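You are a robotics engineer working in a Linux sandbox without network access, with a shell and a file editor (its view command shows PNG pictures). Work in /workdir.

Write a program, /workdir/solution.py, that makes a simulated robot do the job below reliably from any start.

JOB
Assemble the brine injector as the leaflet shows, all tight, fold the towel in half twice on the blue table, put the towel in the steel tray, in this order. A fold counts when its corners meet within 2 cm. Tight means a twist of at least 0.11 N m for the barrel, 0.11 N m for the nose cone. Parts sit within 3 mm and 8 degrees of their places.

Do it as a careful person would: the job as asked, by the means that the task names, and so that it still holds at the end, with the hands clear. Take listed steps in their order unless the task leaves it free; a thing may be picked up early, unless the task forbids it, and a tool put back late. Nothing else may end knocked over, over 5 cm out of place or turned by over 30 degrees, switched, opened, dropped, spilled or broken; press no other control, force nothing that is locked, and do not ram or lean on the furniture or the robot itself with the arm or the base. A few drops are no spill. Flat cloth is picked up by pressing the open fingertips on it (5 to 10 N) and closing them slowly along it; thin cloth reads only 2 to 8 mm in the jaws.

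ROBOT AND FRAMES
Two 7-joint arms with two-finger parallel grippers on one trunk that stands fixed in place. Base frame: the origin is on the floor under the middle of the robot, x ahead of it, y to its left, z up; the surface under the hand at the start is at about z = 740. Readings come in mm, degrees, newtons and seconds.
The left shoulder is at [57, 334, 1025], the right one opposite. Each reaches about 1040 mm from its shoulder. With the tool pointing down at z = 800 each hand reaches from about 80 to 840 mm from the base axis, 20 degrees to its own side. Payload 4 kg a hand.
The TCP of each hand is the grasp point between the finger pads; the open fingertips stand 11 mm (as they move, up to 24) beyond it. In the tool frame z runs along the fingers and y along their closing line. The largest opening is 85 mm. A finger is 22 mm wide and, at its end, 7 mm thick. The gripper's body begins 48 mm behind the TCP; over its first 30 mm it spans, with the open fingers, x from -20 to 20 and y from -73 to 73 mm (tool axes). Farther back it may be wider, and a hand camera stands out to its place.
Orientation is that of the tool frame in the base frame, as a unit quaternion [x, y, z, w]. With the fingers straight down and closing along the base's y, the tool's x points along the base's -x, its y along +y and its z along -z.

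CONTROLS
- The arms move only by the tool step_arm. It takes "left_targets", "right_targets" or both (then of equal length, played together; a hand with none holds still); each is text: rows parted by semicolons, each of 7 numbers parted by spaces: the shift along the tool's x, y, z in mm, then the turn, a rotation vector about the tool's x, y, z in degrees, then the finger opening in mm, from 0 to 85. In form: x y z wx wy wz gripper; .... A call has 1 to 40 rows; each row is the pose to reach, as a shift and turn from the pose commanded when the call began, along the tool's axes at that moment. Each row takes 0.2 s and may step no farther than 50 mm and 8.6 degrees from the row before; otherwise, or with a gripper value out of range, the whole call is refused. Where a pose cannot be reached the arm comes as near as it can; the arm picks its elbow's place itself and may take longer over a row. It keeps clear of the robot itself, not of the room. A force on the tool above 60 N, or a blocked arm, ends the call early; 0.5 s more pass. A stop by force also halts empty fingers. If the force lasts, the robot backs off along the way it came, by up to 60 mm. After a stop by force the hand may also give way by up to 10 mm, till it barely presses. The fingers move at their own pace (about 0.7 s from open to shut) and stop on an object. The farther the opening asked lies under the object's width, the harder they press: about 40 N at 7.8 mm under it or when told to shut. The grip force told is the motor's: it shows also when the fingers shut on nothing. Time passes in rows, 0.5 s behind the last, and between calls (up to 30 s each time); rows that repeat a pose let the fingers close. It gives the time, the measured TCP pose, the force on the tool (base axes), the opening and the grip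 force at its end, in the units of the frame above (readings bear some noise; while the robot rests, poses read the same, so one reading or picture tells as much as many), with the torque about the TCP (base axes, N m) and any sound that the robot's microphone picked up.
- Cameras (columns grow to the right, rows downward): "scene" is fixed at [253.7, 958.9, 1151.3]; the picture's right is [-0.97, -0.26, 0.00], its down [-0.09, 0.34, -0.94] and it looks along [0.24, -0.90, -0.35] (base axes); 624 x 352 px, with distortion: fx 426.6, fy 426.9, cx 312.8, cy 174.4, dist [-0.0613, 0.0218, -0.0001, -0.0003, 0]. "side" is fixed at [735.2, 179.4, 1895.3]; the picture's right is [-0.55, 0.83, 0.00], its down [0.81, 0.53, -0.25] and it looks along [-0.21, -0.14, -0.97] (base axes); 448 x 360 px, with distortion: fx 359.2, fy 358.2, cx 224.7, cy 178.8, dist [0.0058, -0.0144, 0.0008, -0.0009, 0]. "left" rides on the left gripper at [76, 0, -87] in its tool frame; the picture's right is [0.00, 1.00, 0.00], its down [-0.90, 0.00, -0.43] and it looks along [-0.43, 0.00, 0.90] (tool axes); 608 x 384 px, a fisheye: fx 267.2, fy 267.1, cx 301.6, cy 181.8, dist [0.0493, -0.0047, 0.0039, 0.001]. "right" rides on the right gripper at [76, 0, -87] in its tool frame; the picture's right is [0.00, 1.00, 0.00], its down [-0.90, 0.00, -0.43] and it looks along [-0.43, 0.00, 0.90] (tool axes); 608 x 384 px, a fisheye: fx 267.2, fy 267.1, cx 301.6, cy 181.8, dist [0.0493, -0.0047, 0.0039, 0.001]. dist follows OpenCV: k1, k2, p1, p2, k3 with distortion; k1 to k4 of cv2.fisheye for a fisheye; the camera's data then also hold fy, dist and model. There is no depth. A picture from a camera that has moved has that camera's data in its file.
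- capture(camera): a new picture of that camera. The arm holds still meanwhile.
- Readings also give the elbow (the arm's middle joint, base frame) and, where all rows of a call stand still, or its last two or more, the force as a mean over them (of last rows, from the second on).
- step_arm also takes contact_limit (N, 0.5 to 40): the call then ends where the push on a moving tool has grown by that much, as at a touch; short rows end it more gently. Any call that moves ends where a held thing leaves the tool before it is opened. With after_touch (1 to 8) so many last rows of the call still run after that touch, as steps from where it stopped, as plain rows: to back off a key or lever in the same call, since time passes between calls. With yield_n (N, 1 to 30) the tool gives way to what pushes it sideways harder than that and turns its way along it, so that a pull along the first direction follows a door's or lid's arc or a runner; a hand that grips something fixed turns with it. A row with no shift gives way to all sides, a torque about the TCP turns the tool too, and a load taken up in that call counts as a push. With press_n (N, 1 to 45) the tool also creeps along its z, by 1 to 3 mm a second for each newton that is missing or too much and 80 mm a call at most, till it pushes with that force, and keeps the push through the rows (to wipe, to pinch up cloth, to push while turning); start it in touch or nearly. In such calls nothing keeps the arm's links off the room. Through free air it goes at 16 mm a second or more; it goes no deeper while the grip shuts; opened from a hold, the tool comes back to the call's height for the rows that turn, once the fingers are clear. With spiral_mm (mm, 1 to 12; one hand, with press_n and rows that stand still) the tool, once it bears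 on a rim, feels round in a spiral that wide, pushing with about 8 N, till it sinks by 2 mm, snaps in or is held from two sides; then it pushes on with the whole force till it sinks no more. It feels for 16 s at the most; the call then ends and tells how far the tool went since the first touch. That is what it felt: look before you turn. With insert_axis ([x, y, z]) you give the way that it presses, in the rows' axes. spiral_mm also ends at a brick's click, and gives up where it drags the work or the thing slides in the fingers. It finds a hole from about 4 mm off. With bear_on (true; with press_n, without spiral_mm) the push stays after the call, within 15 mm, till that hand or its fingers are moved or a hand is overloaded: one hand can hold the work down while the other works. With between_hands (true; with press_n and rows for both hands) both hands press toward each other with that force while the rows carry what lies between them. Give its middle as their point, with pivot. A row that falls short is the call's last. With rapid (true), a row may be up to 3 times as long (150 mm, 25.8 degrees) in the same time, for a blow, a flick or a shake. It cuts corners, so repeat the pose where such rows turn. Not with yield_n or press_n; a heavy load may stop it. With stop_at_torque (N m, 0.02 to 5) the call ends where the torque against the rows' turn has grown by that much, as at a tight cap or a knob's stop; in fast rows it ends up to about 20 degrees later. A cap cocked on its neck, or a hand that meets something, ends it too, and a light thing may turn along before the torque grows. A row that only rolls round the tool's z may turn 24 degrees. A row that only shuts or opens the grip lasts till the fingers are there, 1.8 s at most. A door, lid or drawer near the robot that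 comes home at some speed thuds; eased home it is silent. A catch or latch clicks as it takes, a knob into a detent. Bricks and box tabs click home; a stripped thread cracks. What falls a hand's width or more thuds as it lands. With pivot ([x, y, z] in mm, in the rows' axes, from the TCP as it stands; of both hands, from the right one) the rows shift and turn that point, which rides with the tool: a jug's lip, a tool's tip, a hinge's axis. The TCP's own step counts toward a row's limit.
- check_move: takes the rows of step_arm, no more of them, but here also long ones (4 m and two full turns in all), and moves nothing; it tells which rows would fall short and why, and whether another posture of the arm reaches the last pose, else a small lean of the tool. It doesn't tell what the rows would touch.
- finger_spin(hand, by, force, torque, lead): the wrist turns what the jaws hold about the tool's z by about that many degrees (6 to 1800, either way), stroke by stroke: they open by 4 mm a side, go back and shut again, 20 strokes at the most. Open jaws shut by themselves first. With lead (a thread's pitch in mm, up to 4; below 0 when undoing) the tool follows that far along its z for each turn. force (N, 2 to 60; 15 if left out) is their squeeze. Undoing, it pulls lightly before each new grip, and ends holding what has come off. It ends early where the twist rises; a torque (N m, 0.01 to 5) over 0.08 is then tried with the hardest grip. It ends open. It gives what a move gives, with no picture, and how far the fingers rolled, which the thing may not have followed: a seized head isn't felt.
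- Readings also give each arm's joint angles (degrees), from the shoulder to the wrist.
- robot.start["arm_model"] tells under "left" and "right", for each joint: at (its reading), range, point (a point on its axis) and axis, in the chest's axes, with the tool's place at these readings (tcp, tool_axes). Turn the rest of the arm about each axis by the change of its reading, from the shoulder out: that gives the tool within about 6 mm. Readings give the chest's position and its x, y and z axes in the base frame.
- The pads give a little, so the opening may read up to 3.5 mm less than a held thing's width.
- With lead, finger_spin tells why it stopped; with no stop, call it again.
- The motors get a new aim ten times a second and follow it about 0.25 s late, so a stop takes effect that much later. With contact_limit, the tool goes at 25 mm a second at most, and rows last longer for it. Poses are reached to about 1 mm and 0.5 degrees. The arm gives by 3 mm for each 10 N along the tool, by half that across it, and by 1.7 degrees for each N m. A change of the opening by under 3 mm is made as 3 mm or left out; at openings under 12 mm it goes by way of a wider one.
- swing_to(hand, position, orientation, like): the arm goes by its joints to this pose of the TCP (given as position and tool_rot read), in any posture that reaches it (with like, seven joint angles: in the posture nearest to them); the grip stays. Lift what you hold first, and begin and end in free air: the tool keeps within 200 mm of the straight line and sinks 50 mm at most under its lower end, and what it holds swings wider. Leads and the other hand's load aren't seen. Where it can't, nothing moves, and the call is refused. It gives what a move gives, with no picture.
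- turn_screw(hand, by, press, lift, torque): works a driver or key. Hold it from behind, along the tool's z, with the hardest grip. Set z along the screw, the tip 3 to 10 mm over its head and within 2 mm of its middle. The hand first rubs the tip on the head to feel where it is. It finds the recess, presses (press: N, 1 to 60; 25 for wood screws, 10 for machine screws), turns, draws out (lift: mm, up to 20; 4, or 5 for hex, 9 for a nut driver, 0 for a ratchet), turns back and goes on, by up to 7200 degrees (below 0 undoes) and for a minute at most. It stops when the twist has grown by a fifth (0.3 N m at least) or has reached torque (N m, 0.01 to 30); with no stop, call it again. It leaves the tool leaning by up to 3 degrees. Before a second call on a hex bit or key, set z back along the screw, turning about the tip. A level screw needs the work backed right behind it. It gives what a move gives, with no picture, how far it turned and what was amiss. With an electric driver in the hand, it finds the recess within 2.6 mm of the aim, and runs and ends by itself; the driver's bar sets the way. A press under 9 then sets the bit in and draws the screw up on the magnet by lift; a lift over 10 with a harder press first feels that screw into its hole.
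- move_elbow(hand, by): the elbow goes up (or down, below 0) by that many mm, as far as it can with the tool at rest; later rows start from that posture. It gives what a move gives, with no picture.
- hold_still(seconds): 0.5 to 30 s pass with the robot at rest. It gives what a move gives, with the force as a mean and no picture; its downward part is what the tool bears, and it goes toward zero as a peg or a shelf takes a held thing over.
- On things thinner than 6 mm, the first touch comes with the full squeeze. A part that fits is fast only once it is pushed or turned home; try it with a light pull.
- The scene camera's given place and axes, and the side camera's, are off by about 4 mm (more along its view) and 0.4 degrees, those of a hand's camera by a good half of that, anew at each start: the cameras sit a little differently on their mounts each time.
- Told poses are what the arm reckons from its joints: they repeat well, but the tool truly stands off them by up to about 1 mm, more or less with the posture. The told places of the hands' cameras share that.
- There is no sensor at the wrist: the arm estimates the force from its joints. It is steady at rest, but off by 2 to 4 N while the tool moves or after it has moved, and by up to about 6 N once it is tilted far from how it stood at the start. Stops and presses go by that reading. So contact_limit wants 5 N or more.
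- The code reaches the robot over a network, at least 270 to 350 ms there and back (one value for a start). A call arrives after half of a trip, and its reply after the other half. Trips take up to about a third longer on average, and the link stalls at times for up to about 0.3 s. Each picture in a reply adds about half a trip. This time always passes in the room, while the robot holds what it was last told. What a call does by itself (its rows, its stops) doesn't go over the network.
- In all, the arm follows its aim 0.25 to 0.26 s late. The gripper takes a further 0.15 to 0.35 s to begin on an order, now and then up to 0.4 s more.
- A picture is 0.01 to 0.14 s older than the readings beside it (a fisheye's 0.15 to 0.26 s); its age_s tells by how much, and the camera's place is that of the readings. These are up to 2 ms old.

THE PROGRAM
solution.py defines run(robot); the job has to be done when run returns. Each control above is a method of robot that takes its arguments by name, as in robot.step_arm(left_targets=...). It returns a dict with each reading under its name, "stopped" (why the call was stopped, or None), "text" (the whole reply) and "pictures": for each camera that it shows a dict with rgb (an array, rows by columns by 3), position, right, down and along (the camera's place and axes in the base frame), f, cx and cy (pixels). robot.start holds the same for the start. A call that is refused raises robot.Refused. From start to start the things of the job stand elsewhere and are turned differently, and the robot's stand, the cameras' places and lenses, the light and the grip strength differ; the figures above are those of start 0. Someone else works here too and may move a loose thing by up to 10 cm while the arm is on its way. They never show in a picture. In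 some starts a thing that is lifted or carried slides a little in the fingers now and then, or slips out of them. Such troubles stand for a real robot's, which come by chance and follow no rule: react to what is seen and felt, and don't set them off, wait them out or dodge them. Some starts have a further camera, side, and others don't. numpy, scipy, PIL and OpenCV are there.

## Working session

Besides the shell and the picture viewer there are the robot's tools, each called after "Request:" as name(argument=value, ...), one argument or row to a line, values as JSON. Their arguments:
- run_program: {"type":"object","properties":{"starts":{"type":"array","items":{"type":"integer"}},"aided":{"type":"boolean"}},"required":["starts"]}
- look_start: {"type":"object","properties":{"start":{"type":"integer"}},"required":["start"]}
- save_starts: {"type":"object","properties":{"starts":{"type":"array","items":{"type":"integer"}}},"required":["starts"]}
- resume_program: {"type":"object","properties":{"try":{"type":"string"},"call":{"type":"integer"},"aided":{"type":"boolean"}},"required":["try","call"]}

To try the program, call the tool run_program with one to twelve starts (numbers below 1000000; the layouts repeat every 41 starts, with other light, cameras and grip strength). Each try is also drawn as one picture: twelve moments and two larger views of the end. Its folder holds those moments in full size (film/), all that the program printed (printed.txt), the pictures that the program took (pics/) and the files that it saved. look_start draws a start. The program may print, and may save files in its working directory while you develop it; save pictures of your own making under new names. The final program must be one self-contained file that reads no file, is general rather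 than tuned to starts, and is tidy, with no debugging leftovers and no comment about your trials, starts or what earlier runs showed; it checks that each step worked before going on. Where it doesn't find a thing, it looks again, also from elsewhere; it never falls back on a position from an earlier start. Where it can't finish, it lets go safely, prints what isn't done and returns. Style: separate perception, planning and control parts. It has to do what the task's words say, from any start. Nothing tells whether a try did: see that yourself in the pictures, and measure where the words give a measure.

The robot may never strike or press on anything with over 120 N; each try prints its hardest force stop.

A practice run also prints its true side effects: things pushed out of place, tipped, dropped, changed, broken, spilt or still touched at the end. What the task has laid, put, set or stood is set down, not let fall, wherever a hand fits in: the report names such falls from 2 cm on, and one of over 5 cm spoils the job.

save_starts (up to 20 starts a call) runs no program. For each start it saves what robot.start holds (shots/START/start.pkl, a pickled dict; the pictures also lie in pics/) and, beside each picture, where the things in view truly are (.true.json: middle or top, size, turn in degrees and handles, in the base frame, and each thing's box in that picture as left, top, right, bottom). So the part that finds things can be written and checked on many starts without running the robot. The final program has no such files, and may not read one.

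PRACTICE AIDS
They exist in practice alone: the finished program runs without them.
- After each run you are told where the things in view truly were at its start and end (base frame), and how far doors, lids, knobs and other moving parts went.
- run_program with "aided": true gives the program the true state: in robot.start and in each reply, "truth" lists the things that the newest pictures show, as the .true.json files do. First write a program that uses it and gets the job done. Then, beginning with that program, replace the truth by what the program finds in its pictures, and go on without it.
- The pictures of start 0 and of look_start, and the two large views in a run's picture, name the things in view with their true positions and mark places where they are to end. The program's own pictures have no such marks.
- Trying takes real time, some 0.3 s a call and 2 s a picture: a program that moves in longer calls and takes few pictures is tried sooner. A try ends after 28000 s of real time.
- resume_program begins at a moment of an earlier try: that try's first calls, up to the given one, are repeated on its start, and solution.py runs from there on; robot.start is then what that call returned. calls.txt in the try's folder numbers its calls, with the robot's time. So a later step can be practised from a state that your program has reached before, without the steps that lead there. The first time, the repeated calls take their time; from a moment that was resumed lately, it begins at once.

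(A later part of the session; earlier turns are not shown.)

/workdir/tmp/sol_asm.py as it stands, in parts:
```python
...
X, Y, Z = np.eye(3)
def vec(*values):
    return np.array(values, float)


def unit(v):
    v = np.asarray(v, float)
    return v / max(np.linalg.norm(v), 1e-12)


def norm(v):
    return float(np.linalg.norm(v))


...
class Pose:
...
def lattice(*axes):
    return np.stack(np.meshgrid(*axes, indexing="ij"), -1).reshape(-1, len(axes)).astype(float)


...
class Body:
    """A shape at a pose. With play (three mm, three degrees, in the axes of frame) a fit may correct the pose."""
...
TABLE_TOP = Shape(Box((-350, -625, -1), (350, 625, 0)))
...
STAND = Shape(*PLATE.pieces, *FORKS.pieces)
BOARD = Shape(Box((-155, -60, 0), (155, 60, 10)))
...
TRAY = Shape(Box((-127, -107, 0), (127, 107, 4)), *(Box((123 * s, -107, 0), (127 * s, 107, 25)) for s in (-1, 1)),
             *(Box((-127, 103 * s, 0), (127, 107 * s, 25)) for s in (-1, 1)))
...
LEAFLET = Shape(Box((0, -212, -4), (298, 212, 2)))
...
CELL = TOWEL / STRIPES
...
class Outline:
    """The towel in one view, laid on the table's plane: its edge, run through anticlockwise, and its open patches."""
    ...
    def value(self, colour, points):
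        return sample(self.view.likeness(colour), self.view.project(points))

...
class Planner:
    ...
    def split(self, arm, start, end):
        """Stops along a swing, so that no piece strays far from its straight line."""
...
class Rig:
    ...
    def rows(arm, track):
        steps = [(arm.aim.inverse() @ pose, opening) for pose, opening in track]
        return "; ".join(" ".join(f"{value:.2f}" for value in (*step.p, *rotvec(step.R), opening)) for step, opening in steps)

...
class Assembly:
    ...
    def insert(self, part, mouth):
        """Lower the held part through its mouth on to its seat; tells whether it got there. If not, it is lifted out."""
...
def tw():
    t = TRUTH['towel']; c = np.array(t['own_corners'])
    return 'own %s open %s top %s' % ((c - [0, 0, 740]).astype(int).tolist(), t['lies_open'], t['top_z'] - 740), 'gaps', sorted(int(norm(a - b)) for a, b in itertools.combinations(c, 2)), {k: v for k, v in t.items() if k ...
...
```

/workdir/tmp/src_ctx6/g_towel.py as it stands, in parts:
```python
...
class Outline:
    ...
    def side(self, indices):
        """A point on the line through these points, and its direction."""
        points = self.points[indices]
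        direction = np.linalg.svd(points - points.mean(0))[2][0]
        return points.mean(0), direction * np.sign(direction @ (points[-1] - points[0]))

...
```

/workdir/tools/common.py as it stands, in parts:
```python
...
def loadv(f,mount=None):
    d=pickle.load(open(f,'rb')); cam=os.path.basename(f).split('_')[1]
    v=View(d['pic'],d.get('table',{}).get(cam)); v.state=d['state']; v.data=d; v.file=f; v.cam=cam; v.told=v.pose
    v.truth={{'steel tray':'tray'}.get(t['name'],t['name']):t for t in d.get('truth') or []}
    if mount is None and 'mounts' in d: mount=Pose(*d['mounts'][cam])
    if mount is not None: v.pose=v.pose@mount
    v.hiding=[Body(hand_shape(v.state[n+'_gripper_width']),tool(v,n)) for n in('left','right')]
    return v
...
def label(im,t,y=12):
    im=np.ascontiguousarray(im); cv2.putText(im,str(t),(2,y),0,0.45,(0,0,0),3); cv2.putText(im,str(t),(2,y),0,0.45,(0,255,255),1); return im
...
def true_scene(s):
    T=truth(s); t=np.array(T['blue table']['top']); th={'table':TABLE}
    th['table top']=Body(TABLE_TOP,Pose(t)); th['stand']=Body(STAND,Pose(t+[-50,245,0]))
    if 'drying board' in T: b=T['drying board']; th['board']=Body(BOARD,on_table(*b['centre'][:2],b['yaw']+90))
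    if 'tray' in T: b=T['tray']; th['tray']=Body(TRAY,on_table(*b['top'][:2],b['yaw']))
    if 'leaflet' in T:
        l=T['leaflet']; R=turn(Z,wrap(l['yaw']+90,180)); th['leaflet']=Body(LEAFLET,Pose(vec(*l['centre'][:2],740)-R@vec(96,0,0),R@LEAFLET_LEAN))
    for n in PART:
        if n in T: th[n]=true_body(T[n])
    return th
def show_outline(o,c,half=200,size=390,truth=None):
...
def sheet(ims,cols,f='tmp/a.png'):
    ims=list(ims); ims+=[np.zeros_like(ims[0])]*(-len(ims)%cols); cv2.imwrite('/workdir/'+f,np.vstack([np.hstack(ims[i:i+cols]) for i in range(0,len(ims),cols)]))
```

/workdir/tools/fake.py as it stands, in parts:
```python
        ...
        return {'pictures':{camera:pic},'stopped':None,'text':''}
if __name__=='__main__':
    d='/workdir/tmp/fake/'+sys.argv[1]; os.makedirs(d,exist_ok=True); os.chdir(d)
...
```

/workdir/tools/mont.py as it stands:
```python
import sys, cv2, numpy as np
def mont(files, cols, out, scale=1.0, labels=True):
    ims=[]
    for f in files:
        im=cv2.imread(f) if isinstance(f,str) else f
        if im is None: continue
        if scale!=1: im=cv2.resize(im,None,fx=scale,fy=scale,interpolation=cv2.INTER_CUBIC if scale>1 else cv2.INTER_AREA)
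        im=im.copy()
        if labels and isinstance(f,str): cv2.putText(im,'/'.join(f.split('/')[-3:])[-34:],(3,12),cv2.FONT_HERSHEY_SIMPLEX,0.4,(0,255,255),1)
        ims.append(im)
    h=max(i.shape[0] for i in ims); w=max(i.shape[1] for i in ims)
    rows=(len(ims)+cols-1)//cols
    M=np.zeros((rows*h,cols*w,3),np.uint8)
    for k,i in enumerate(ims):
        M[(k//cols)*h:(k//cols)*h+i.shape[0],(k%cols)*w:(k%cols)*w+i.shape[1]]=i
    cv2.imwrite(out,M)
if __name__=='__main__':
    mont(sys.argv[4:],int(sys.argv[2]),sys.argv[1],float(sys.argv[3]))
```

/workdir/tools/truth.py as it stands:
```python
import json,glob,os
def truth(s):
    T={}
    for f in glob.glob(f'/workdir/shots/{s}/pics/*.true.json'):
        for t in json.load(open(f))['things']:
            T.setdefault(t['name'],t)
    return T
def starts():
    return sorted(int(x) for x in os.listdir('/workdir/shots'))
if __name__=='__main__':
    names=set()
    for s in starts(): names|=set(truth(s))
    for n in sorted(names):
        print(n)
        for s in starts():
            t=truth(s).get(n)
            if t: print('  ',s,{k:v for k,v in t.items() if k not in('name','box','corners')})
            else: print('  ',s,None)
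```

View /workdir/tmp/a.png

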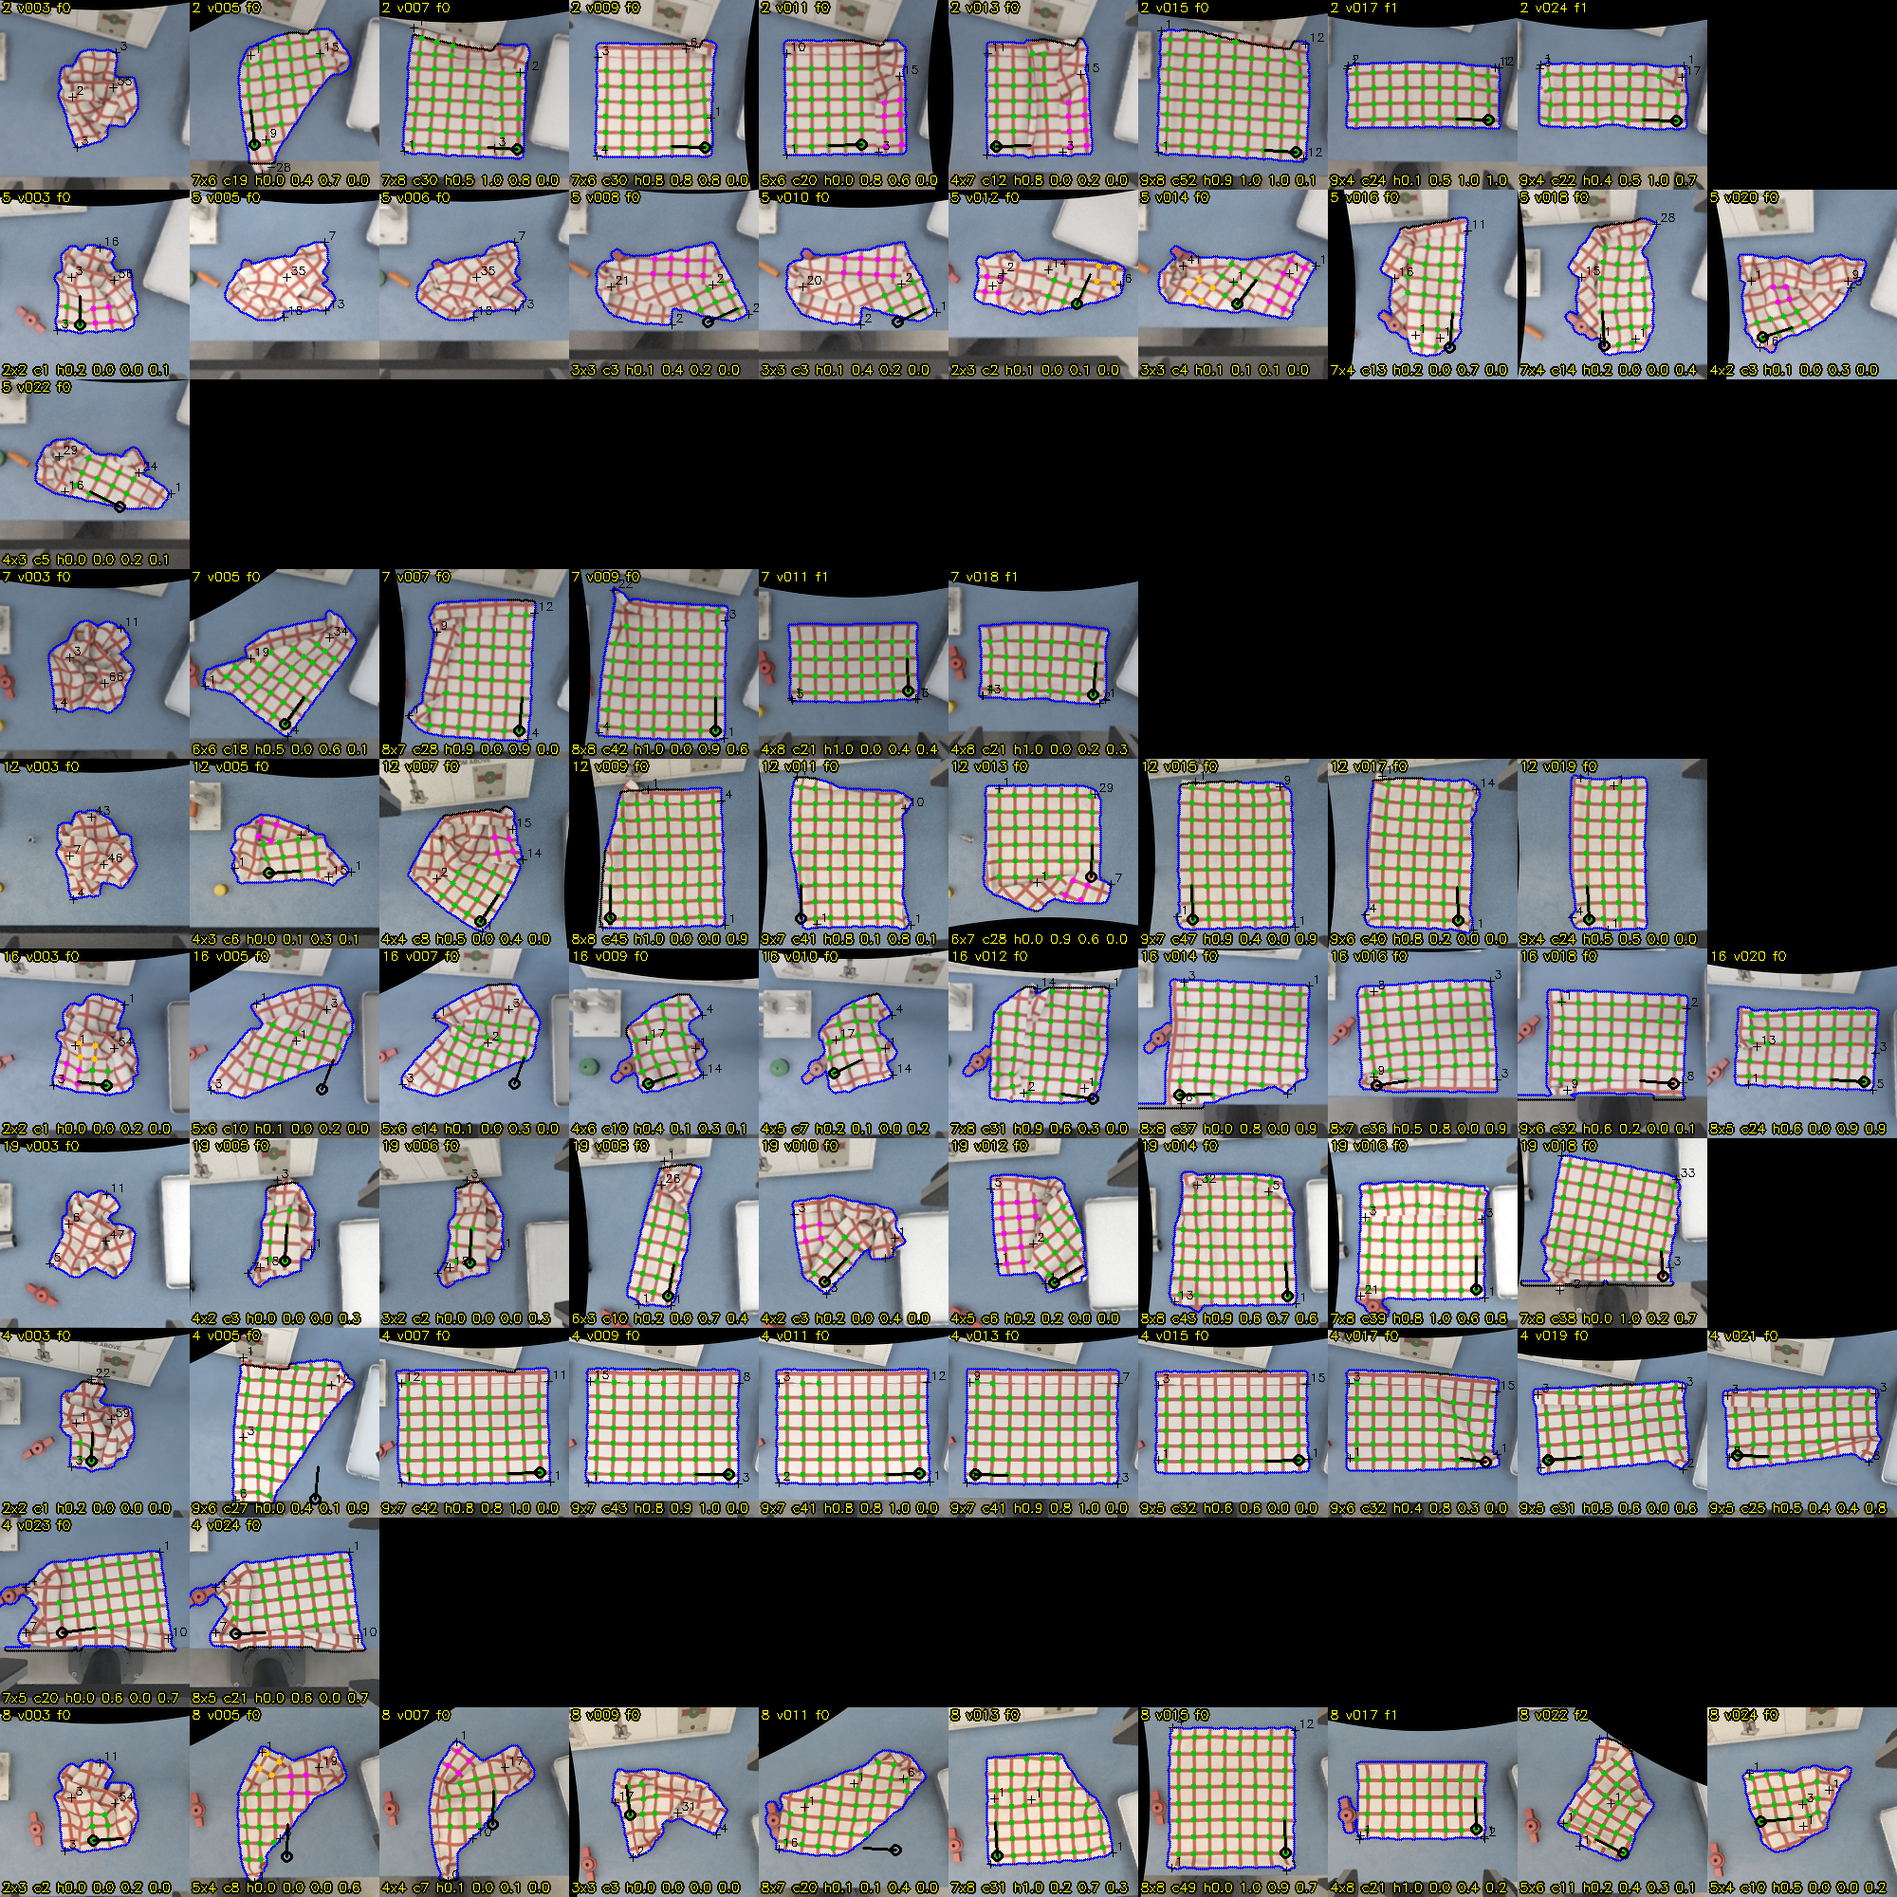

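```bash
cd /workdir; grep -ln "def corners\|def corner" -r tmp --include=*.py | head; ls -d tmp/src*; f=$(grep -ln "def corners" -r tmp --include=*.py | head -1); [ -n "$f" ] && sed -n '/def corners/,/^    def [a-z]/p' $f | head -70; ls runs/0{07,10,11}_start*/v*inspect* | wc -l
```

```text
tmp/src_ctx6/h_plan3.py
tmp/src_ctx6/g_towel.py
tmp/src_ctx6
tmp/src_ctx7
tmp/src_ctx8
131ls: cannot access 'runs/007_start*/v*inspect*': No such file or directory
```

```bash
cd /workdir; cat src/a_geom.py | grep -E "^def |^class |^    def " | cut -c1-140; sed -n '/^def level_under/,/^$/p;/^def through/,/^$/p;/^def paces/,/^$/p;/^def hand_balls/,/^$/p;/^def fingertip/,/^$/p;/^def down/,/^$/p;/^def shortfall/,/^$/p' src/*.py
```

```text
def vec(*values):
def unit(v):
def norm(v):
def wrap(angle, period=360.0):
def heading(angle):
def bearing(v):
def turn(axis, angle):
def rotvec(R):
def from_rotvec(w):
def angle_between(a, b):
def align(a, b):
def down(yaw=0.0, pitch=0.0):
class Pose:
    def __init__(self, p, R=None):
    def __matmul__(self, other):
    def inverse(self):
    def shifted(self, shift):
    def turned(self, R, about=None):
    def towards(self, other, share):
    def gap(self, other):
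def down(yaw=0.0, pitch=0.0):
    """Tool orientation: fingers down, the camera looking towards yaw; pitch swings the fingers that way."""
    return turn(Z, yaw) @ turn(Y, -pitch) @ np.diag([-1.0, 1.0, -1.0])

def fingertip(opening):
    """How far the fingertips stand beyond the TCP."""
    return math.sqrt(57.15 ** 2 - (opening / 2 - 5.4) ** 2) - 32.5

def level_under(point, things):
    """The height of what a thing at this point rests on."""
    tops = [things[name].pose.p[2] + things[name].shape.pieces[0].high[2] for name in ("board", "stand", "tray") if name in things
            and things[name].shape.pieces[0].distance(things[name].pose.inverse() @ vec(*point[:2], TABLE_Z + 2)) < 0]
    return max(tops, default=TABLE_Z)

def hand_balls(opening):
    """The hand as rows of (x, y, z, radius) in the tool frame."""
    half, tip = opening / 2, fingertip(opening)
    knuckle = np.linspace((16, -80), (half + 8, tip - 42), 4)
    coupler = np.linspace((half + 25, tip - 47), (57 + opening / 10, -68 - opening / 5), 3)
    side = np.concatenate([
        lattice((-11, -5.5, 0, 5.5, 11), (half, half + 6.8), [tip], [0]),
        lattice((-7.8, -2.6, 2.6, 7.8), [half + 3.4], tip - vec(4, 10, 17, 25, 33), [3.4]),
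        lattice((-4, 4), [half + 7], tip - vec(11.5, 19, 27, 35), [5.5]),
        lattice((-6, 6), half + vec(9, 16, 25), [tip - 43], [8]),
        [(x, y, z, 6) for x in (-13, 0, 13) for y, z in knuckle],
        [(x, y, z, 9) for x in (-5, 5) for y, z in coupler],
        [(0, 10, -64, 16), (0, 24, -82, 21), (52, 27, -155, 22)]])
    middle = [(0, 0, -64, 16), (0, 0, -126, 43), (0, 0, -165, 42), (0, 0, -205, 48), (0, 0, -255, 48),
              (0, 0, -309, 52), (82, 0, -99, 26), (55, 0, -112, 18), (52, 0, -155, 22)]
    return np.concatenate([side, side * [1, -1, 1, 1], middle])

def through(poses, counts):
    """Poses on the straight lines between these, so many on each."""
    return [a.towards(b, (i + 1) / count) for (a, b), count in zip(itertools.pairwise(poses), counts) for i in range(count)]

def paces(paths, step, turn_by):
    """How many steps each leg takes where several paths are run in the same time."""
    needs = [[max(a.gap(b) / vec(step, turn_by)) for a, b in itertools.pairwise(path)] for path in paths]
    return np.maximum(np.ceil(np.max(needs, axis=0)), 1).astype(int)

def shortfall(value, enough):
    """From 1 at nothing to 0 at enough."""
    return np.maximum(1 - value / enough, 0) ** 2
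```

```bash
cd /workdir; grep -n -A32 "def corners" tmp/src_ctx6/g_towel.py | head -80; ls runs/007_start1 | head -30; ls runs/010_start*/v*inspect* | cut -d/ -f2 | uniq -c
```

```text
calls.txt
film
film.png
log.txt
pics
printed.txt
solution.py
start.pkl
v001_left_over.pkl
v002_right_over.pkl
      8 010_start12
     10 010_start16
     11 010_start19
      9 010_start2
      9 010_start5
      8 010_start7
```

```bash
cd /workdir; cat > tmp/co.py <<'E'
import sys; sys.path.insert(0,'tools')
from common import *
shapes={'table top':TABLE_TOP,'stand':STAND,'board':BOARD,'tray':TRAY,'leaflet':LEAFLET}
def outlines():
    out=[]
    for f in sorted(glob.glob('runs/01[013-9]_start*/v*inspect0*')):
        v=loadv(f)
        if 'towel' not in v.truth: continue
        t=v.truth['towel']; c=vec(*t['centre'][:2],740)
        th={k:Body(shapes[k],Pose(*p)) for k,p in v.data['things'].items() if k in shapes}
        o=Outline(v,th,c); o.file=f; o.t=t; o.things=th
        if o.area: out.append(o)
    return out
def corners(self):
    count, found = len(self.points), []
    local = lattice(*[np.arange(4.0, 36, 2)] * 2)
    pattern = (np.abs(local - CELL.mean() / 2).min(1) < 5.5) * 1.0
    for i in range(0, count, 2):
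        sides = [self.points[(i + sign * np.arange(5, 26)) % count] for sign in (1, -1)]
        ways = np.array([unit(side[11:].mean(0) - side[:10].mean(0)) for side in sides])
        if np.cross(*ways)[2] > 0.8:
            vertex = sides[0].mean(0) + ways[0] * np.cross(sides[1].mean(0) - sides[0].mean(0), ways[1])[2] / np.cross(*ways)[2]
            red = self.value("stripe", (vertex + local @ ways)[None])[0]
            bend = max(np.abs(np.cross(side - vertex, way)[:, 2]).mean() for side, way in zip(sides, ways))
            found.append((unit(red - red.mean()) @ unit(pattern - pattern.mean()), bend, np.cross(*ways)[2], norm(vertex-self.points[i]), vertex, ways))
    return found
if __name__=='__main__':
    O=outlines(); rows=[]; nvis=0
    for o in O:
        t0=time.time(); F=corners(o); C=np.array(o.t['own_corners'])
        F.sort(key=lambda f:-(f[0]-0.1*f[1])); keep=[]
        for f in F:
            if all(norm(f[4]-g[4])>30 for g in keep): keep.append(f)
        o.keep=keep
        for f in keep: rows.append((np.linalg.norm((C-f[4])[:,:2],axis=1).min(),*f[:4],o.area/101500))
        nvis+=sum(np.linalg.norm((o.points-c)[:,:2],axis=1).min()<8 for c in C)
    R=np.array(rows); print(len(O),len(R),nvis,time.time()-t0)
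    for lo,hi in itertools.pairwise([-1,0,0.2,0.3,0.4,0.5,0.6,0.7,0.8,1]):
        for name,m0 in (('small',R[:,5]<0.55),('big',R[:,5]>=0.55)):
            m=(R[:,1]>lo)&(R[:,1]<=hi)&m0; print(lo,hi,name,'n',m.sum(),'true',(R[m,0]<15).sum(),'near',(R[m,0]<40).sum(),end=' | ')
        print()
    ims=[]
    for o in O:
        if o.area<0.55*101500:
            c=o.t['centre']; im=show_outline(o,c,200,240,o.t['own_corners']); s=240/400
            for f in o.keep:
                if f[0]>0.15:
                    q=(int((c[1]+200-f[4][1])*s),int((c[0]+200-f[4][0])*s)); cv2.circle(im,q,7,(0,0,255),2); cv2.putText(im,'%.1f'%f[0],(q[0]+6,q[1]+14),0,0.45,(0,255,255),1)
            ims.append(label(im,o.file[5:21]))
    print(len(ims)); sheet(ims[:64],8)
E
rm -f tmp/a.png; python tmp/co.py
```

```text
124 628 289 0.017692089080810547
-1 0 small n 43 true 2 near 10 | -1 0 big n 38 true 2 near 7 | 
0 0.2 small n 73 true 7 near 30 | 0 0.2 big n 87 true 7 near 63 | 
0.2 0.3 small n 57 true 8 near 15 | 0.2 0.3 big n 43 true 8 near 24 | 
0.3 0.4 small n 41 true 10 near 16 | 0.3 0.4 big n 22 true 7 near 9 | 
0.4 0.5 small n 45 true 11 near 17 | 0.4 0.5 big n 33 true 14 near 21 | 
0.5 0.6 small n 34 true 19 near 19 | 0.5 0.6 big n 39 true 34 near 35 | 
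0.6 0.7 small n 23 true 18 near 20 | 0.6 0.7 big n 44 true 38 near 40 | 
0.7 0.8 small n 3 true 2 near 3 | 0.7 0.8 big n 3 true 2 near 2 | 
0.8 1 small n 0 true 0 near 0 | 0.8 1 big n 0 true 0 near 0 | 
57
```

View /workdir/tmp/a.png

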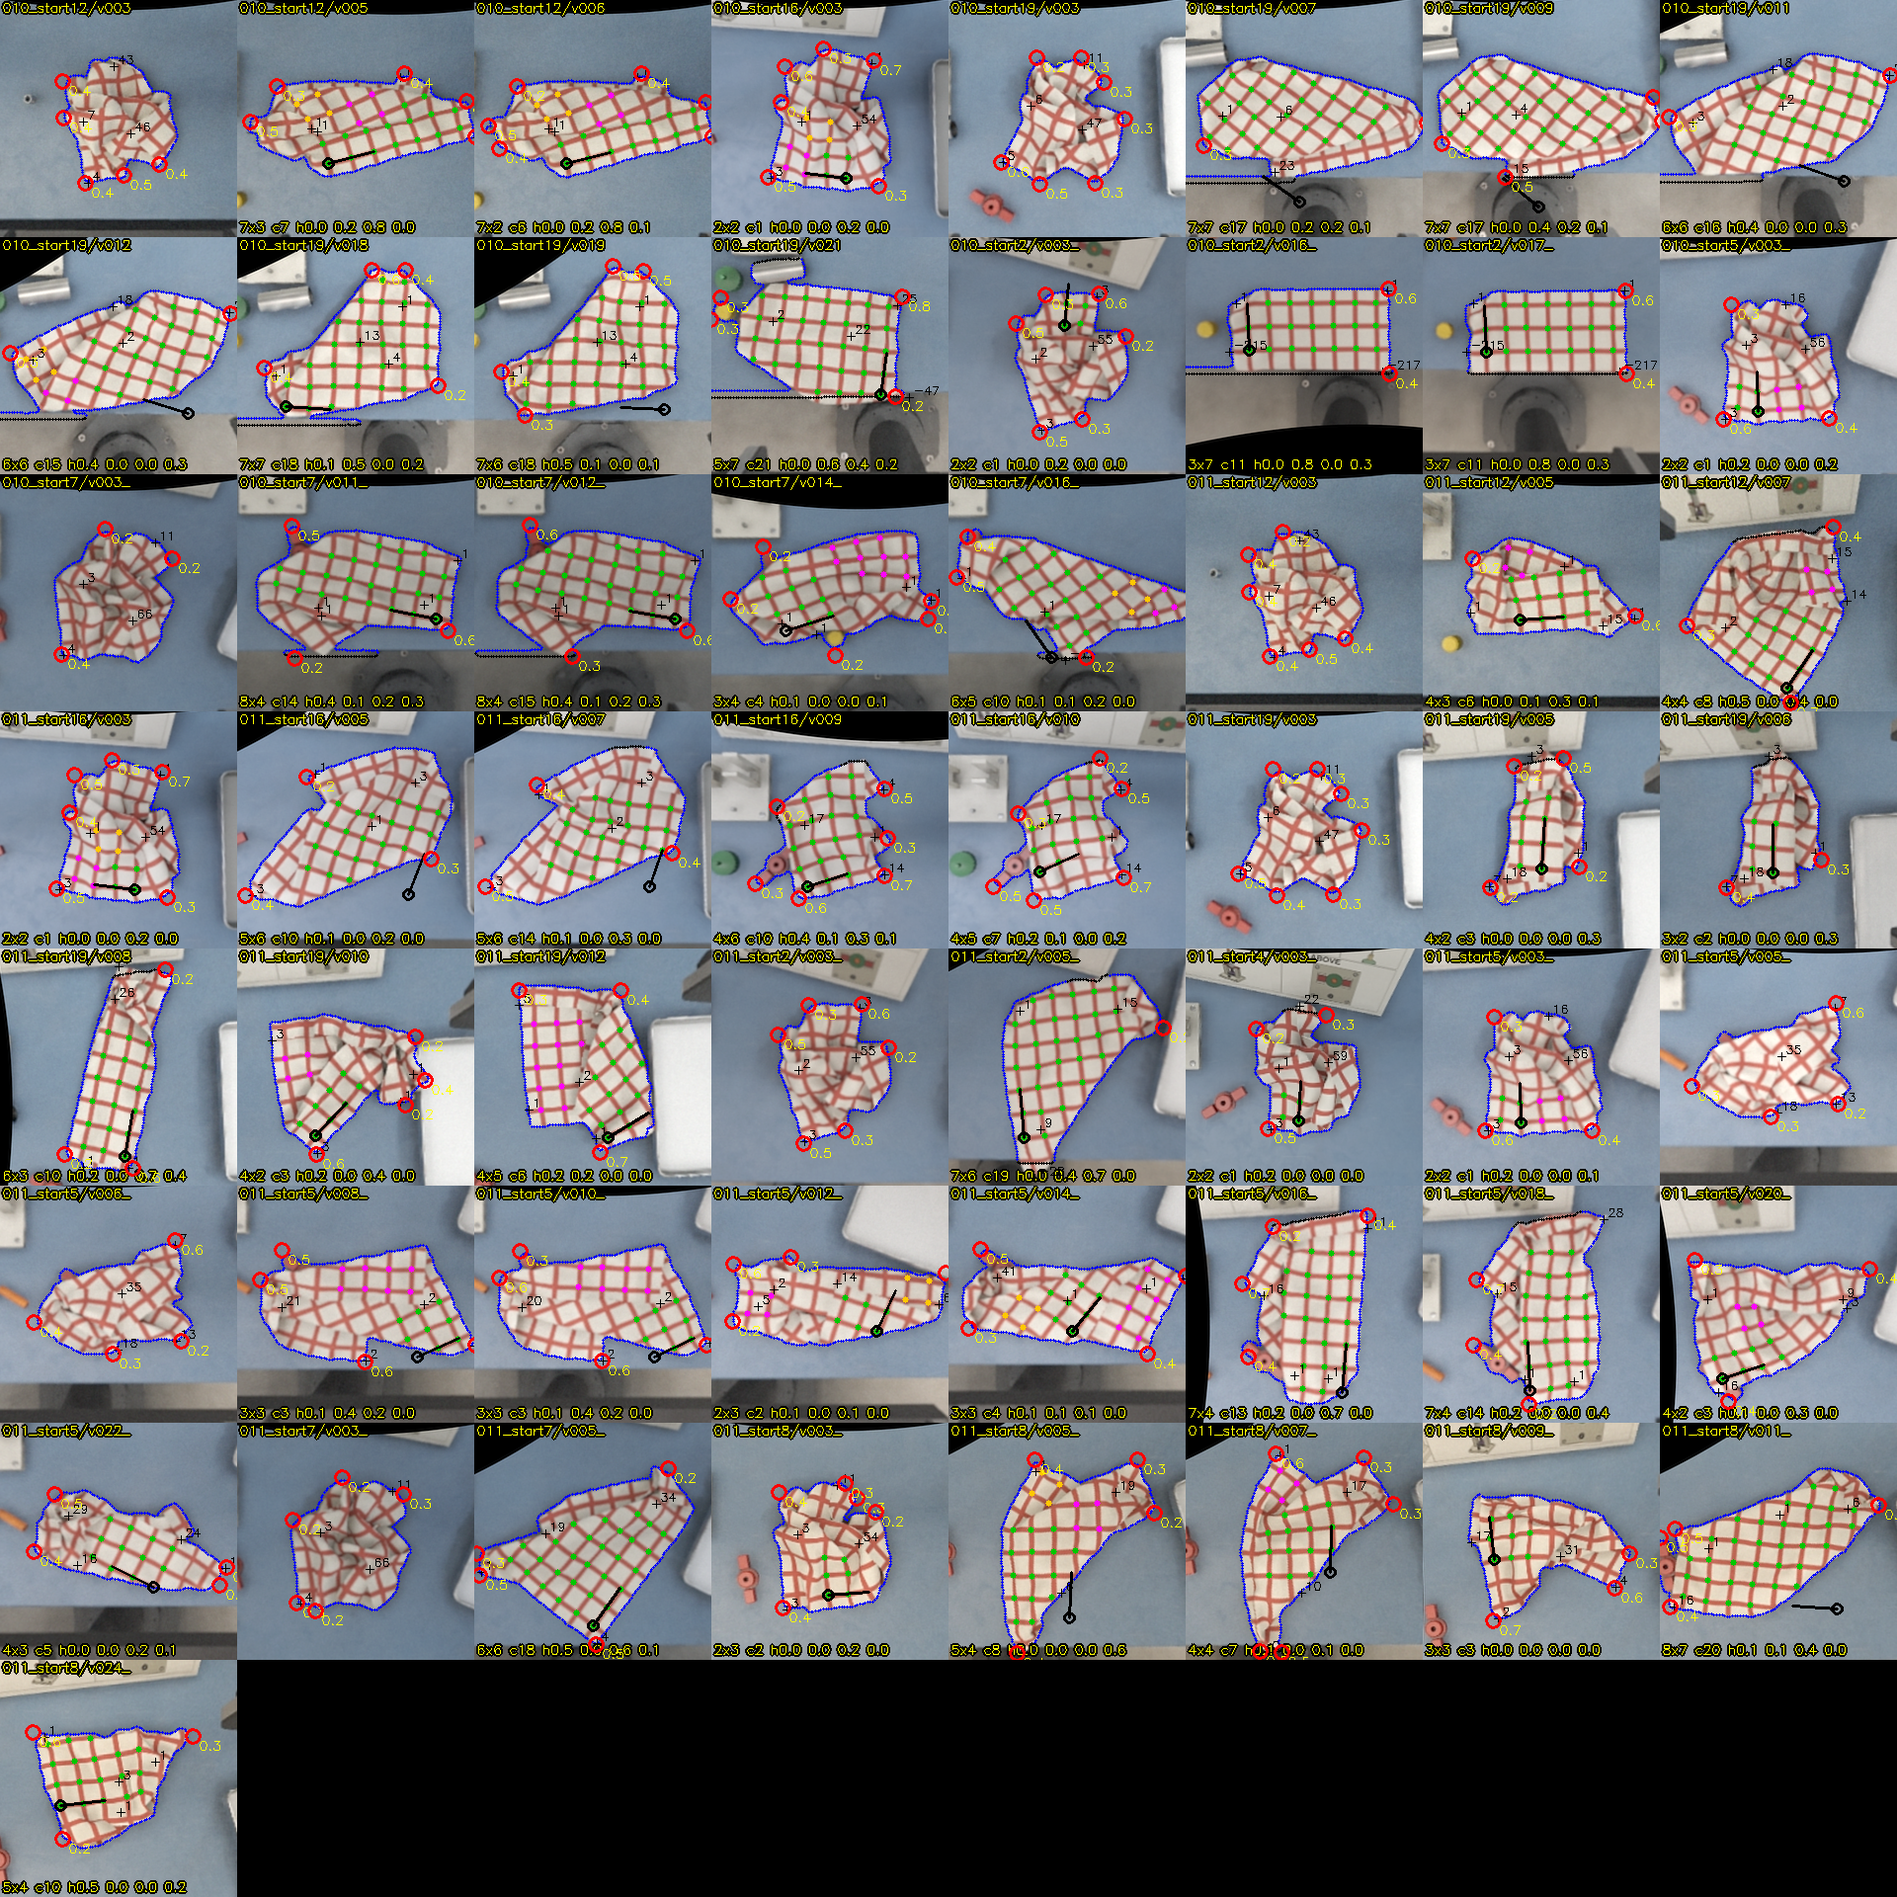

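```bash
cd /workdir; cat > tmp/co2.py <<'E'
import sys; sys.path.insert(0,'tmp')
from co import *
from scipy.optimize import minimize
O=outlines()
def cands(self,near=4,far=24,ext=40):
    count, found = len(self.points), []; mid=self.points.mean(0); rmax=np.linalg.norm(self.points-mid,axis=1).max()
    local = lattice(*[np.arange(4.0, ext, 2)] * 2)
    pats=np.array([unit((lambda p:p-p.mean())(np.exp(-0.5*(np.abs(local-o).min(1)/4.5)**2))) for o in lattice(*[(17,20,23)]*2)])
    for i in range(0, count, 2):
        sides = [self.points[(i + sign * np.arange(near, far)) % count] for sign in (1, -1)]
        h=(far-near)//2; ways = np.array([unit(side[h:].mean(0) - side[:h].mean(0)) for side in sides]); sn=np.cross(*ways)[2]
        if sn > 0.7 and self.free[i]:
            vertex = sides[0].mean(0) + ways[0] * np.cross(sides[1].mean(0) - sides[0].mean(0), ways[1])[2] / sn
            red = self.value("stripe", (vertex + local @ ways)[None])[0]
            bend = max(np.abs(np.cross(side - vertex, way)[:, 2]).mean() for side, way in zip(sides, ways))
            c=pats@unit(red - red.mean())
            found.append(((c.max(),c[4],bend,ways[0]@ways[1],abs(ways[0]@ways[1]),norm(vertex-self.points[i]),norm(vertex-mid)/rmax,red.mean(),unit(mid-vertex)@unit(ways.sum(0))),vertex))
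    return found
names='cmax c4 bend cos abscos gap prot red aim'.split()
for kw in (dict(),dict(far=32,ext=50),dict(far=18,ext=34),dict(far=24,ext=52)):
    D=[]
    for o in O:
        F=cands(o,**kw); C=np.array(o.t['own_corners'])
        if F: D.append((np.array([f[0] for f in F]),np.array([np.linalg.norm((C-f[1])[:,:2],axis=1).min()<18 for f in F]),o.area/101500))
    for cols in ([0],[0,6],[0,3,6],[0,3,5,6],[0,2,3,4,5,6,7,8]):
        def loss(w): return sum((np.logaddexp.reduce(X[:,cols]@w)-np.logaddexp.reduce(X[y][:,cols]@w))*(1 if a<0.6 else .3) for X,y,a in D if y.any())+0.01*w@w
        w=minimize(loss,np.zeros(len(cols))).x
        S=[(y[(X[:,cols]@w).argmax()],y.any()) for X,y,a in D if a<0.6]
        print(kw,dict(zip([names[c] for c in cols],w.round(1).tolist())),'top1',np.sum(S,0),len(S))
E
python tmp/co2.py
```

```text
{} {'cmax': 6.8} top1 [43 54] 58
{} {'cmax': 6.1, 'prot': 7.4} top1 [45 54] 58
{} {'cmax': 7.4, 'cos': -2.5, 'prot': 9.8} top1 [42 54] 58
{} {'cmax': 8.0, 'cos': -3.0, 'gap': 0.1, 'prot': 9.7} top1 [44 54] 58
{} {'cmax': 8.0, 'bend': 0.8, 'cos': -4.9, 'abscos': -3.2, 'gap': 0.0, 'prot': 8.2, 'red': -3.6, 'aim': 1.3} top1 [44 54] 58
{'far': 32, 'ext': 50} {'cmax': 6.0} top1 [41 53] 58
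{'far': 32, 'ext': 50} {'cmax': 5.7, 'prot': 7.6} top1 [38 53] 58
{'far': 32, 'ext': 50} {'cmax': 5.8, 'cos': -0.4, 'prot': 8.1} top1 [37 53] 58
{'far': 32, 'ext': 50} {'cmax': 6.8, 'cos': -1.2, 'gap': 0.2, 'prot': 8.2} top1 [35 53] 58
{'far': 32, 'ext': 50} {'cmax': 5.2, 'bend': -0.7, 'cos': -2.9, 'abscos': -4.7, 'gap': 0.3, 'prot': 7.8, 'red': -3.6, 'aim': 1.4} top1 [40 53] 58
{'far': 18, 'ext': 34} {'cmax': 7.6} top1 [43 53] 58
{'far': 18, 'ext': 34} {'cmax': 6.9, 'prot': 8.8} top1 [44 53] 58
{'far': 18, 'ext': 34} {'cmax': 8.2, 'cos': -2.8, 'prot': 11.7} top1 [45 53] 58
{'far': 18, 'ext': 34} {'cmax': 5.4, 'cos': 2.0, 'gap': -0.8, 'prot': 8.4} top1 [47 53] 58
{'far': 18, 'ext': 34} {'cmax': 5.4, 'bend': 1.2, 'cos': -2.1, 'abscos': -5.3, 'gap': -0.9, 'prot': 8.4, 'red': -2.7, 'aim': 0.7} top1 [47 53] 58
{'far': 24, 'ext': 52} {'cmax': 5.9} top1 [40 54] 58
{'far': 24, 'ext': 52} {'cmax': 5.4, 'prot': 7.8} top1 [40 54] 58
{'far': 24, 'ext': 52} {'cmax': 5.7, 'cos': -1.0, 'prot': 9.0} top1 [40 54] 58
{'far': 24, 'ext': 52} {'cmax': 6.7, 'cos': -1.7, 'gap': 0.1, 'prot': 9.0} top1 [40 54] 58
{'far': 24, 'ext': 52} {'cmax': 7.5, 'bend': 1.8, 'cos': -4.3, 'abscos': -3.5, 'gap': -0.1, 'prot': 5.4, 'red': -3.3, 'aim': 4.4} top1 [37 54] 58
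```

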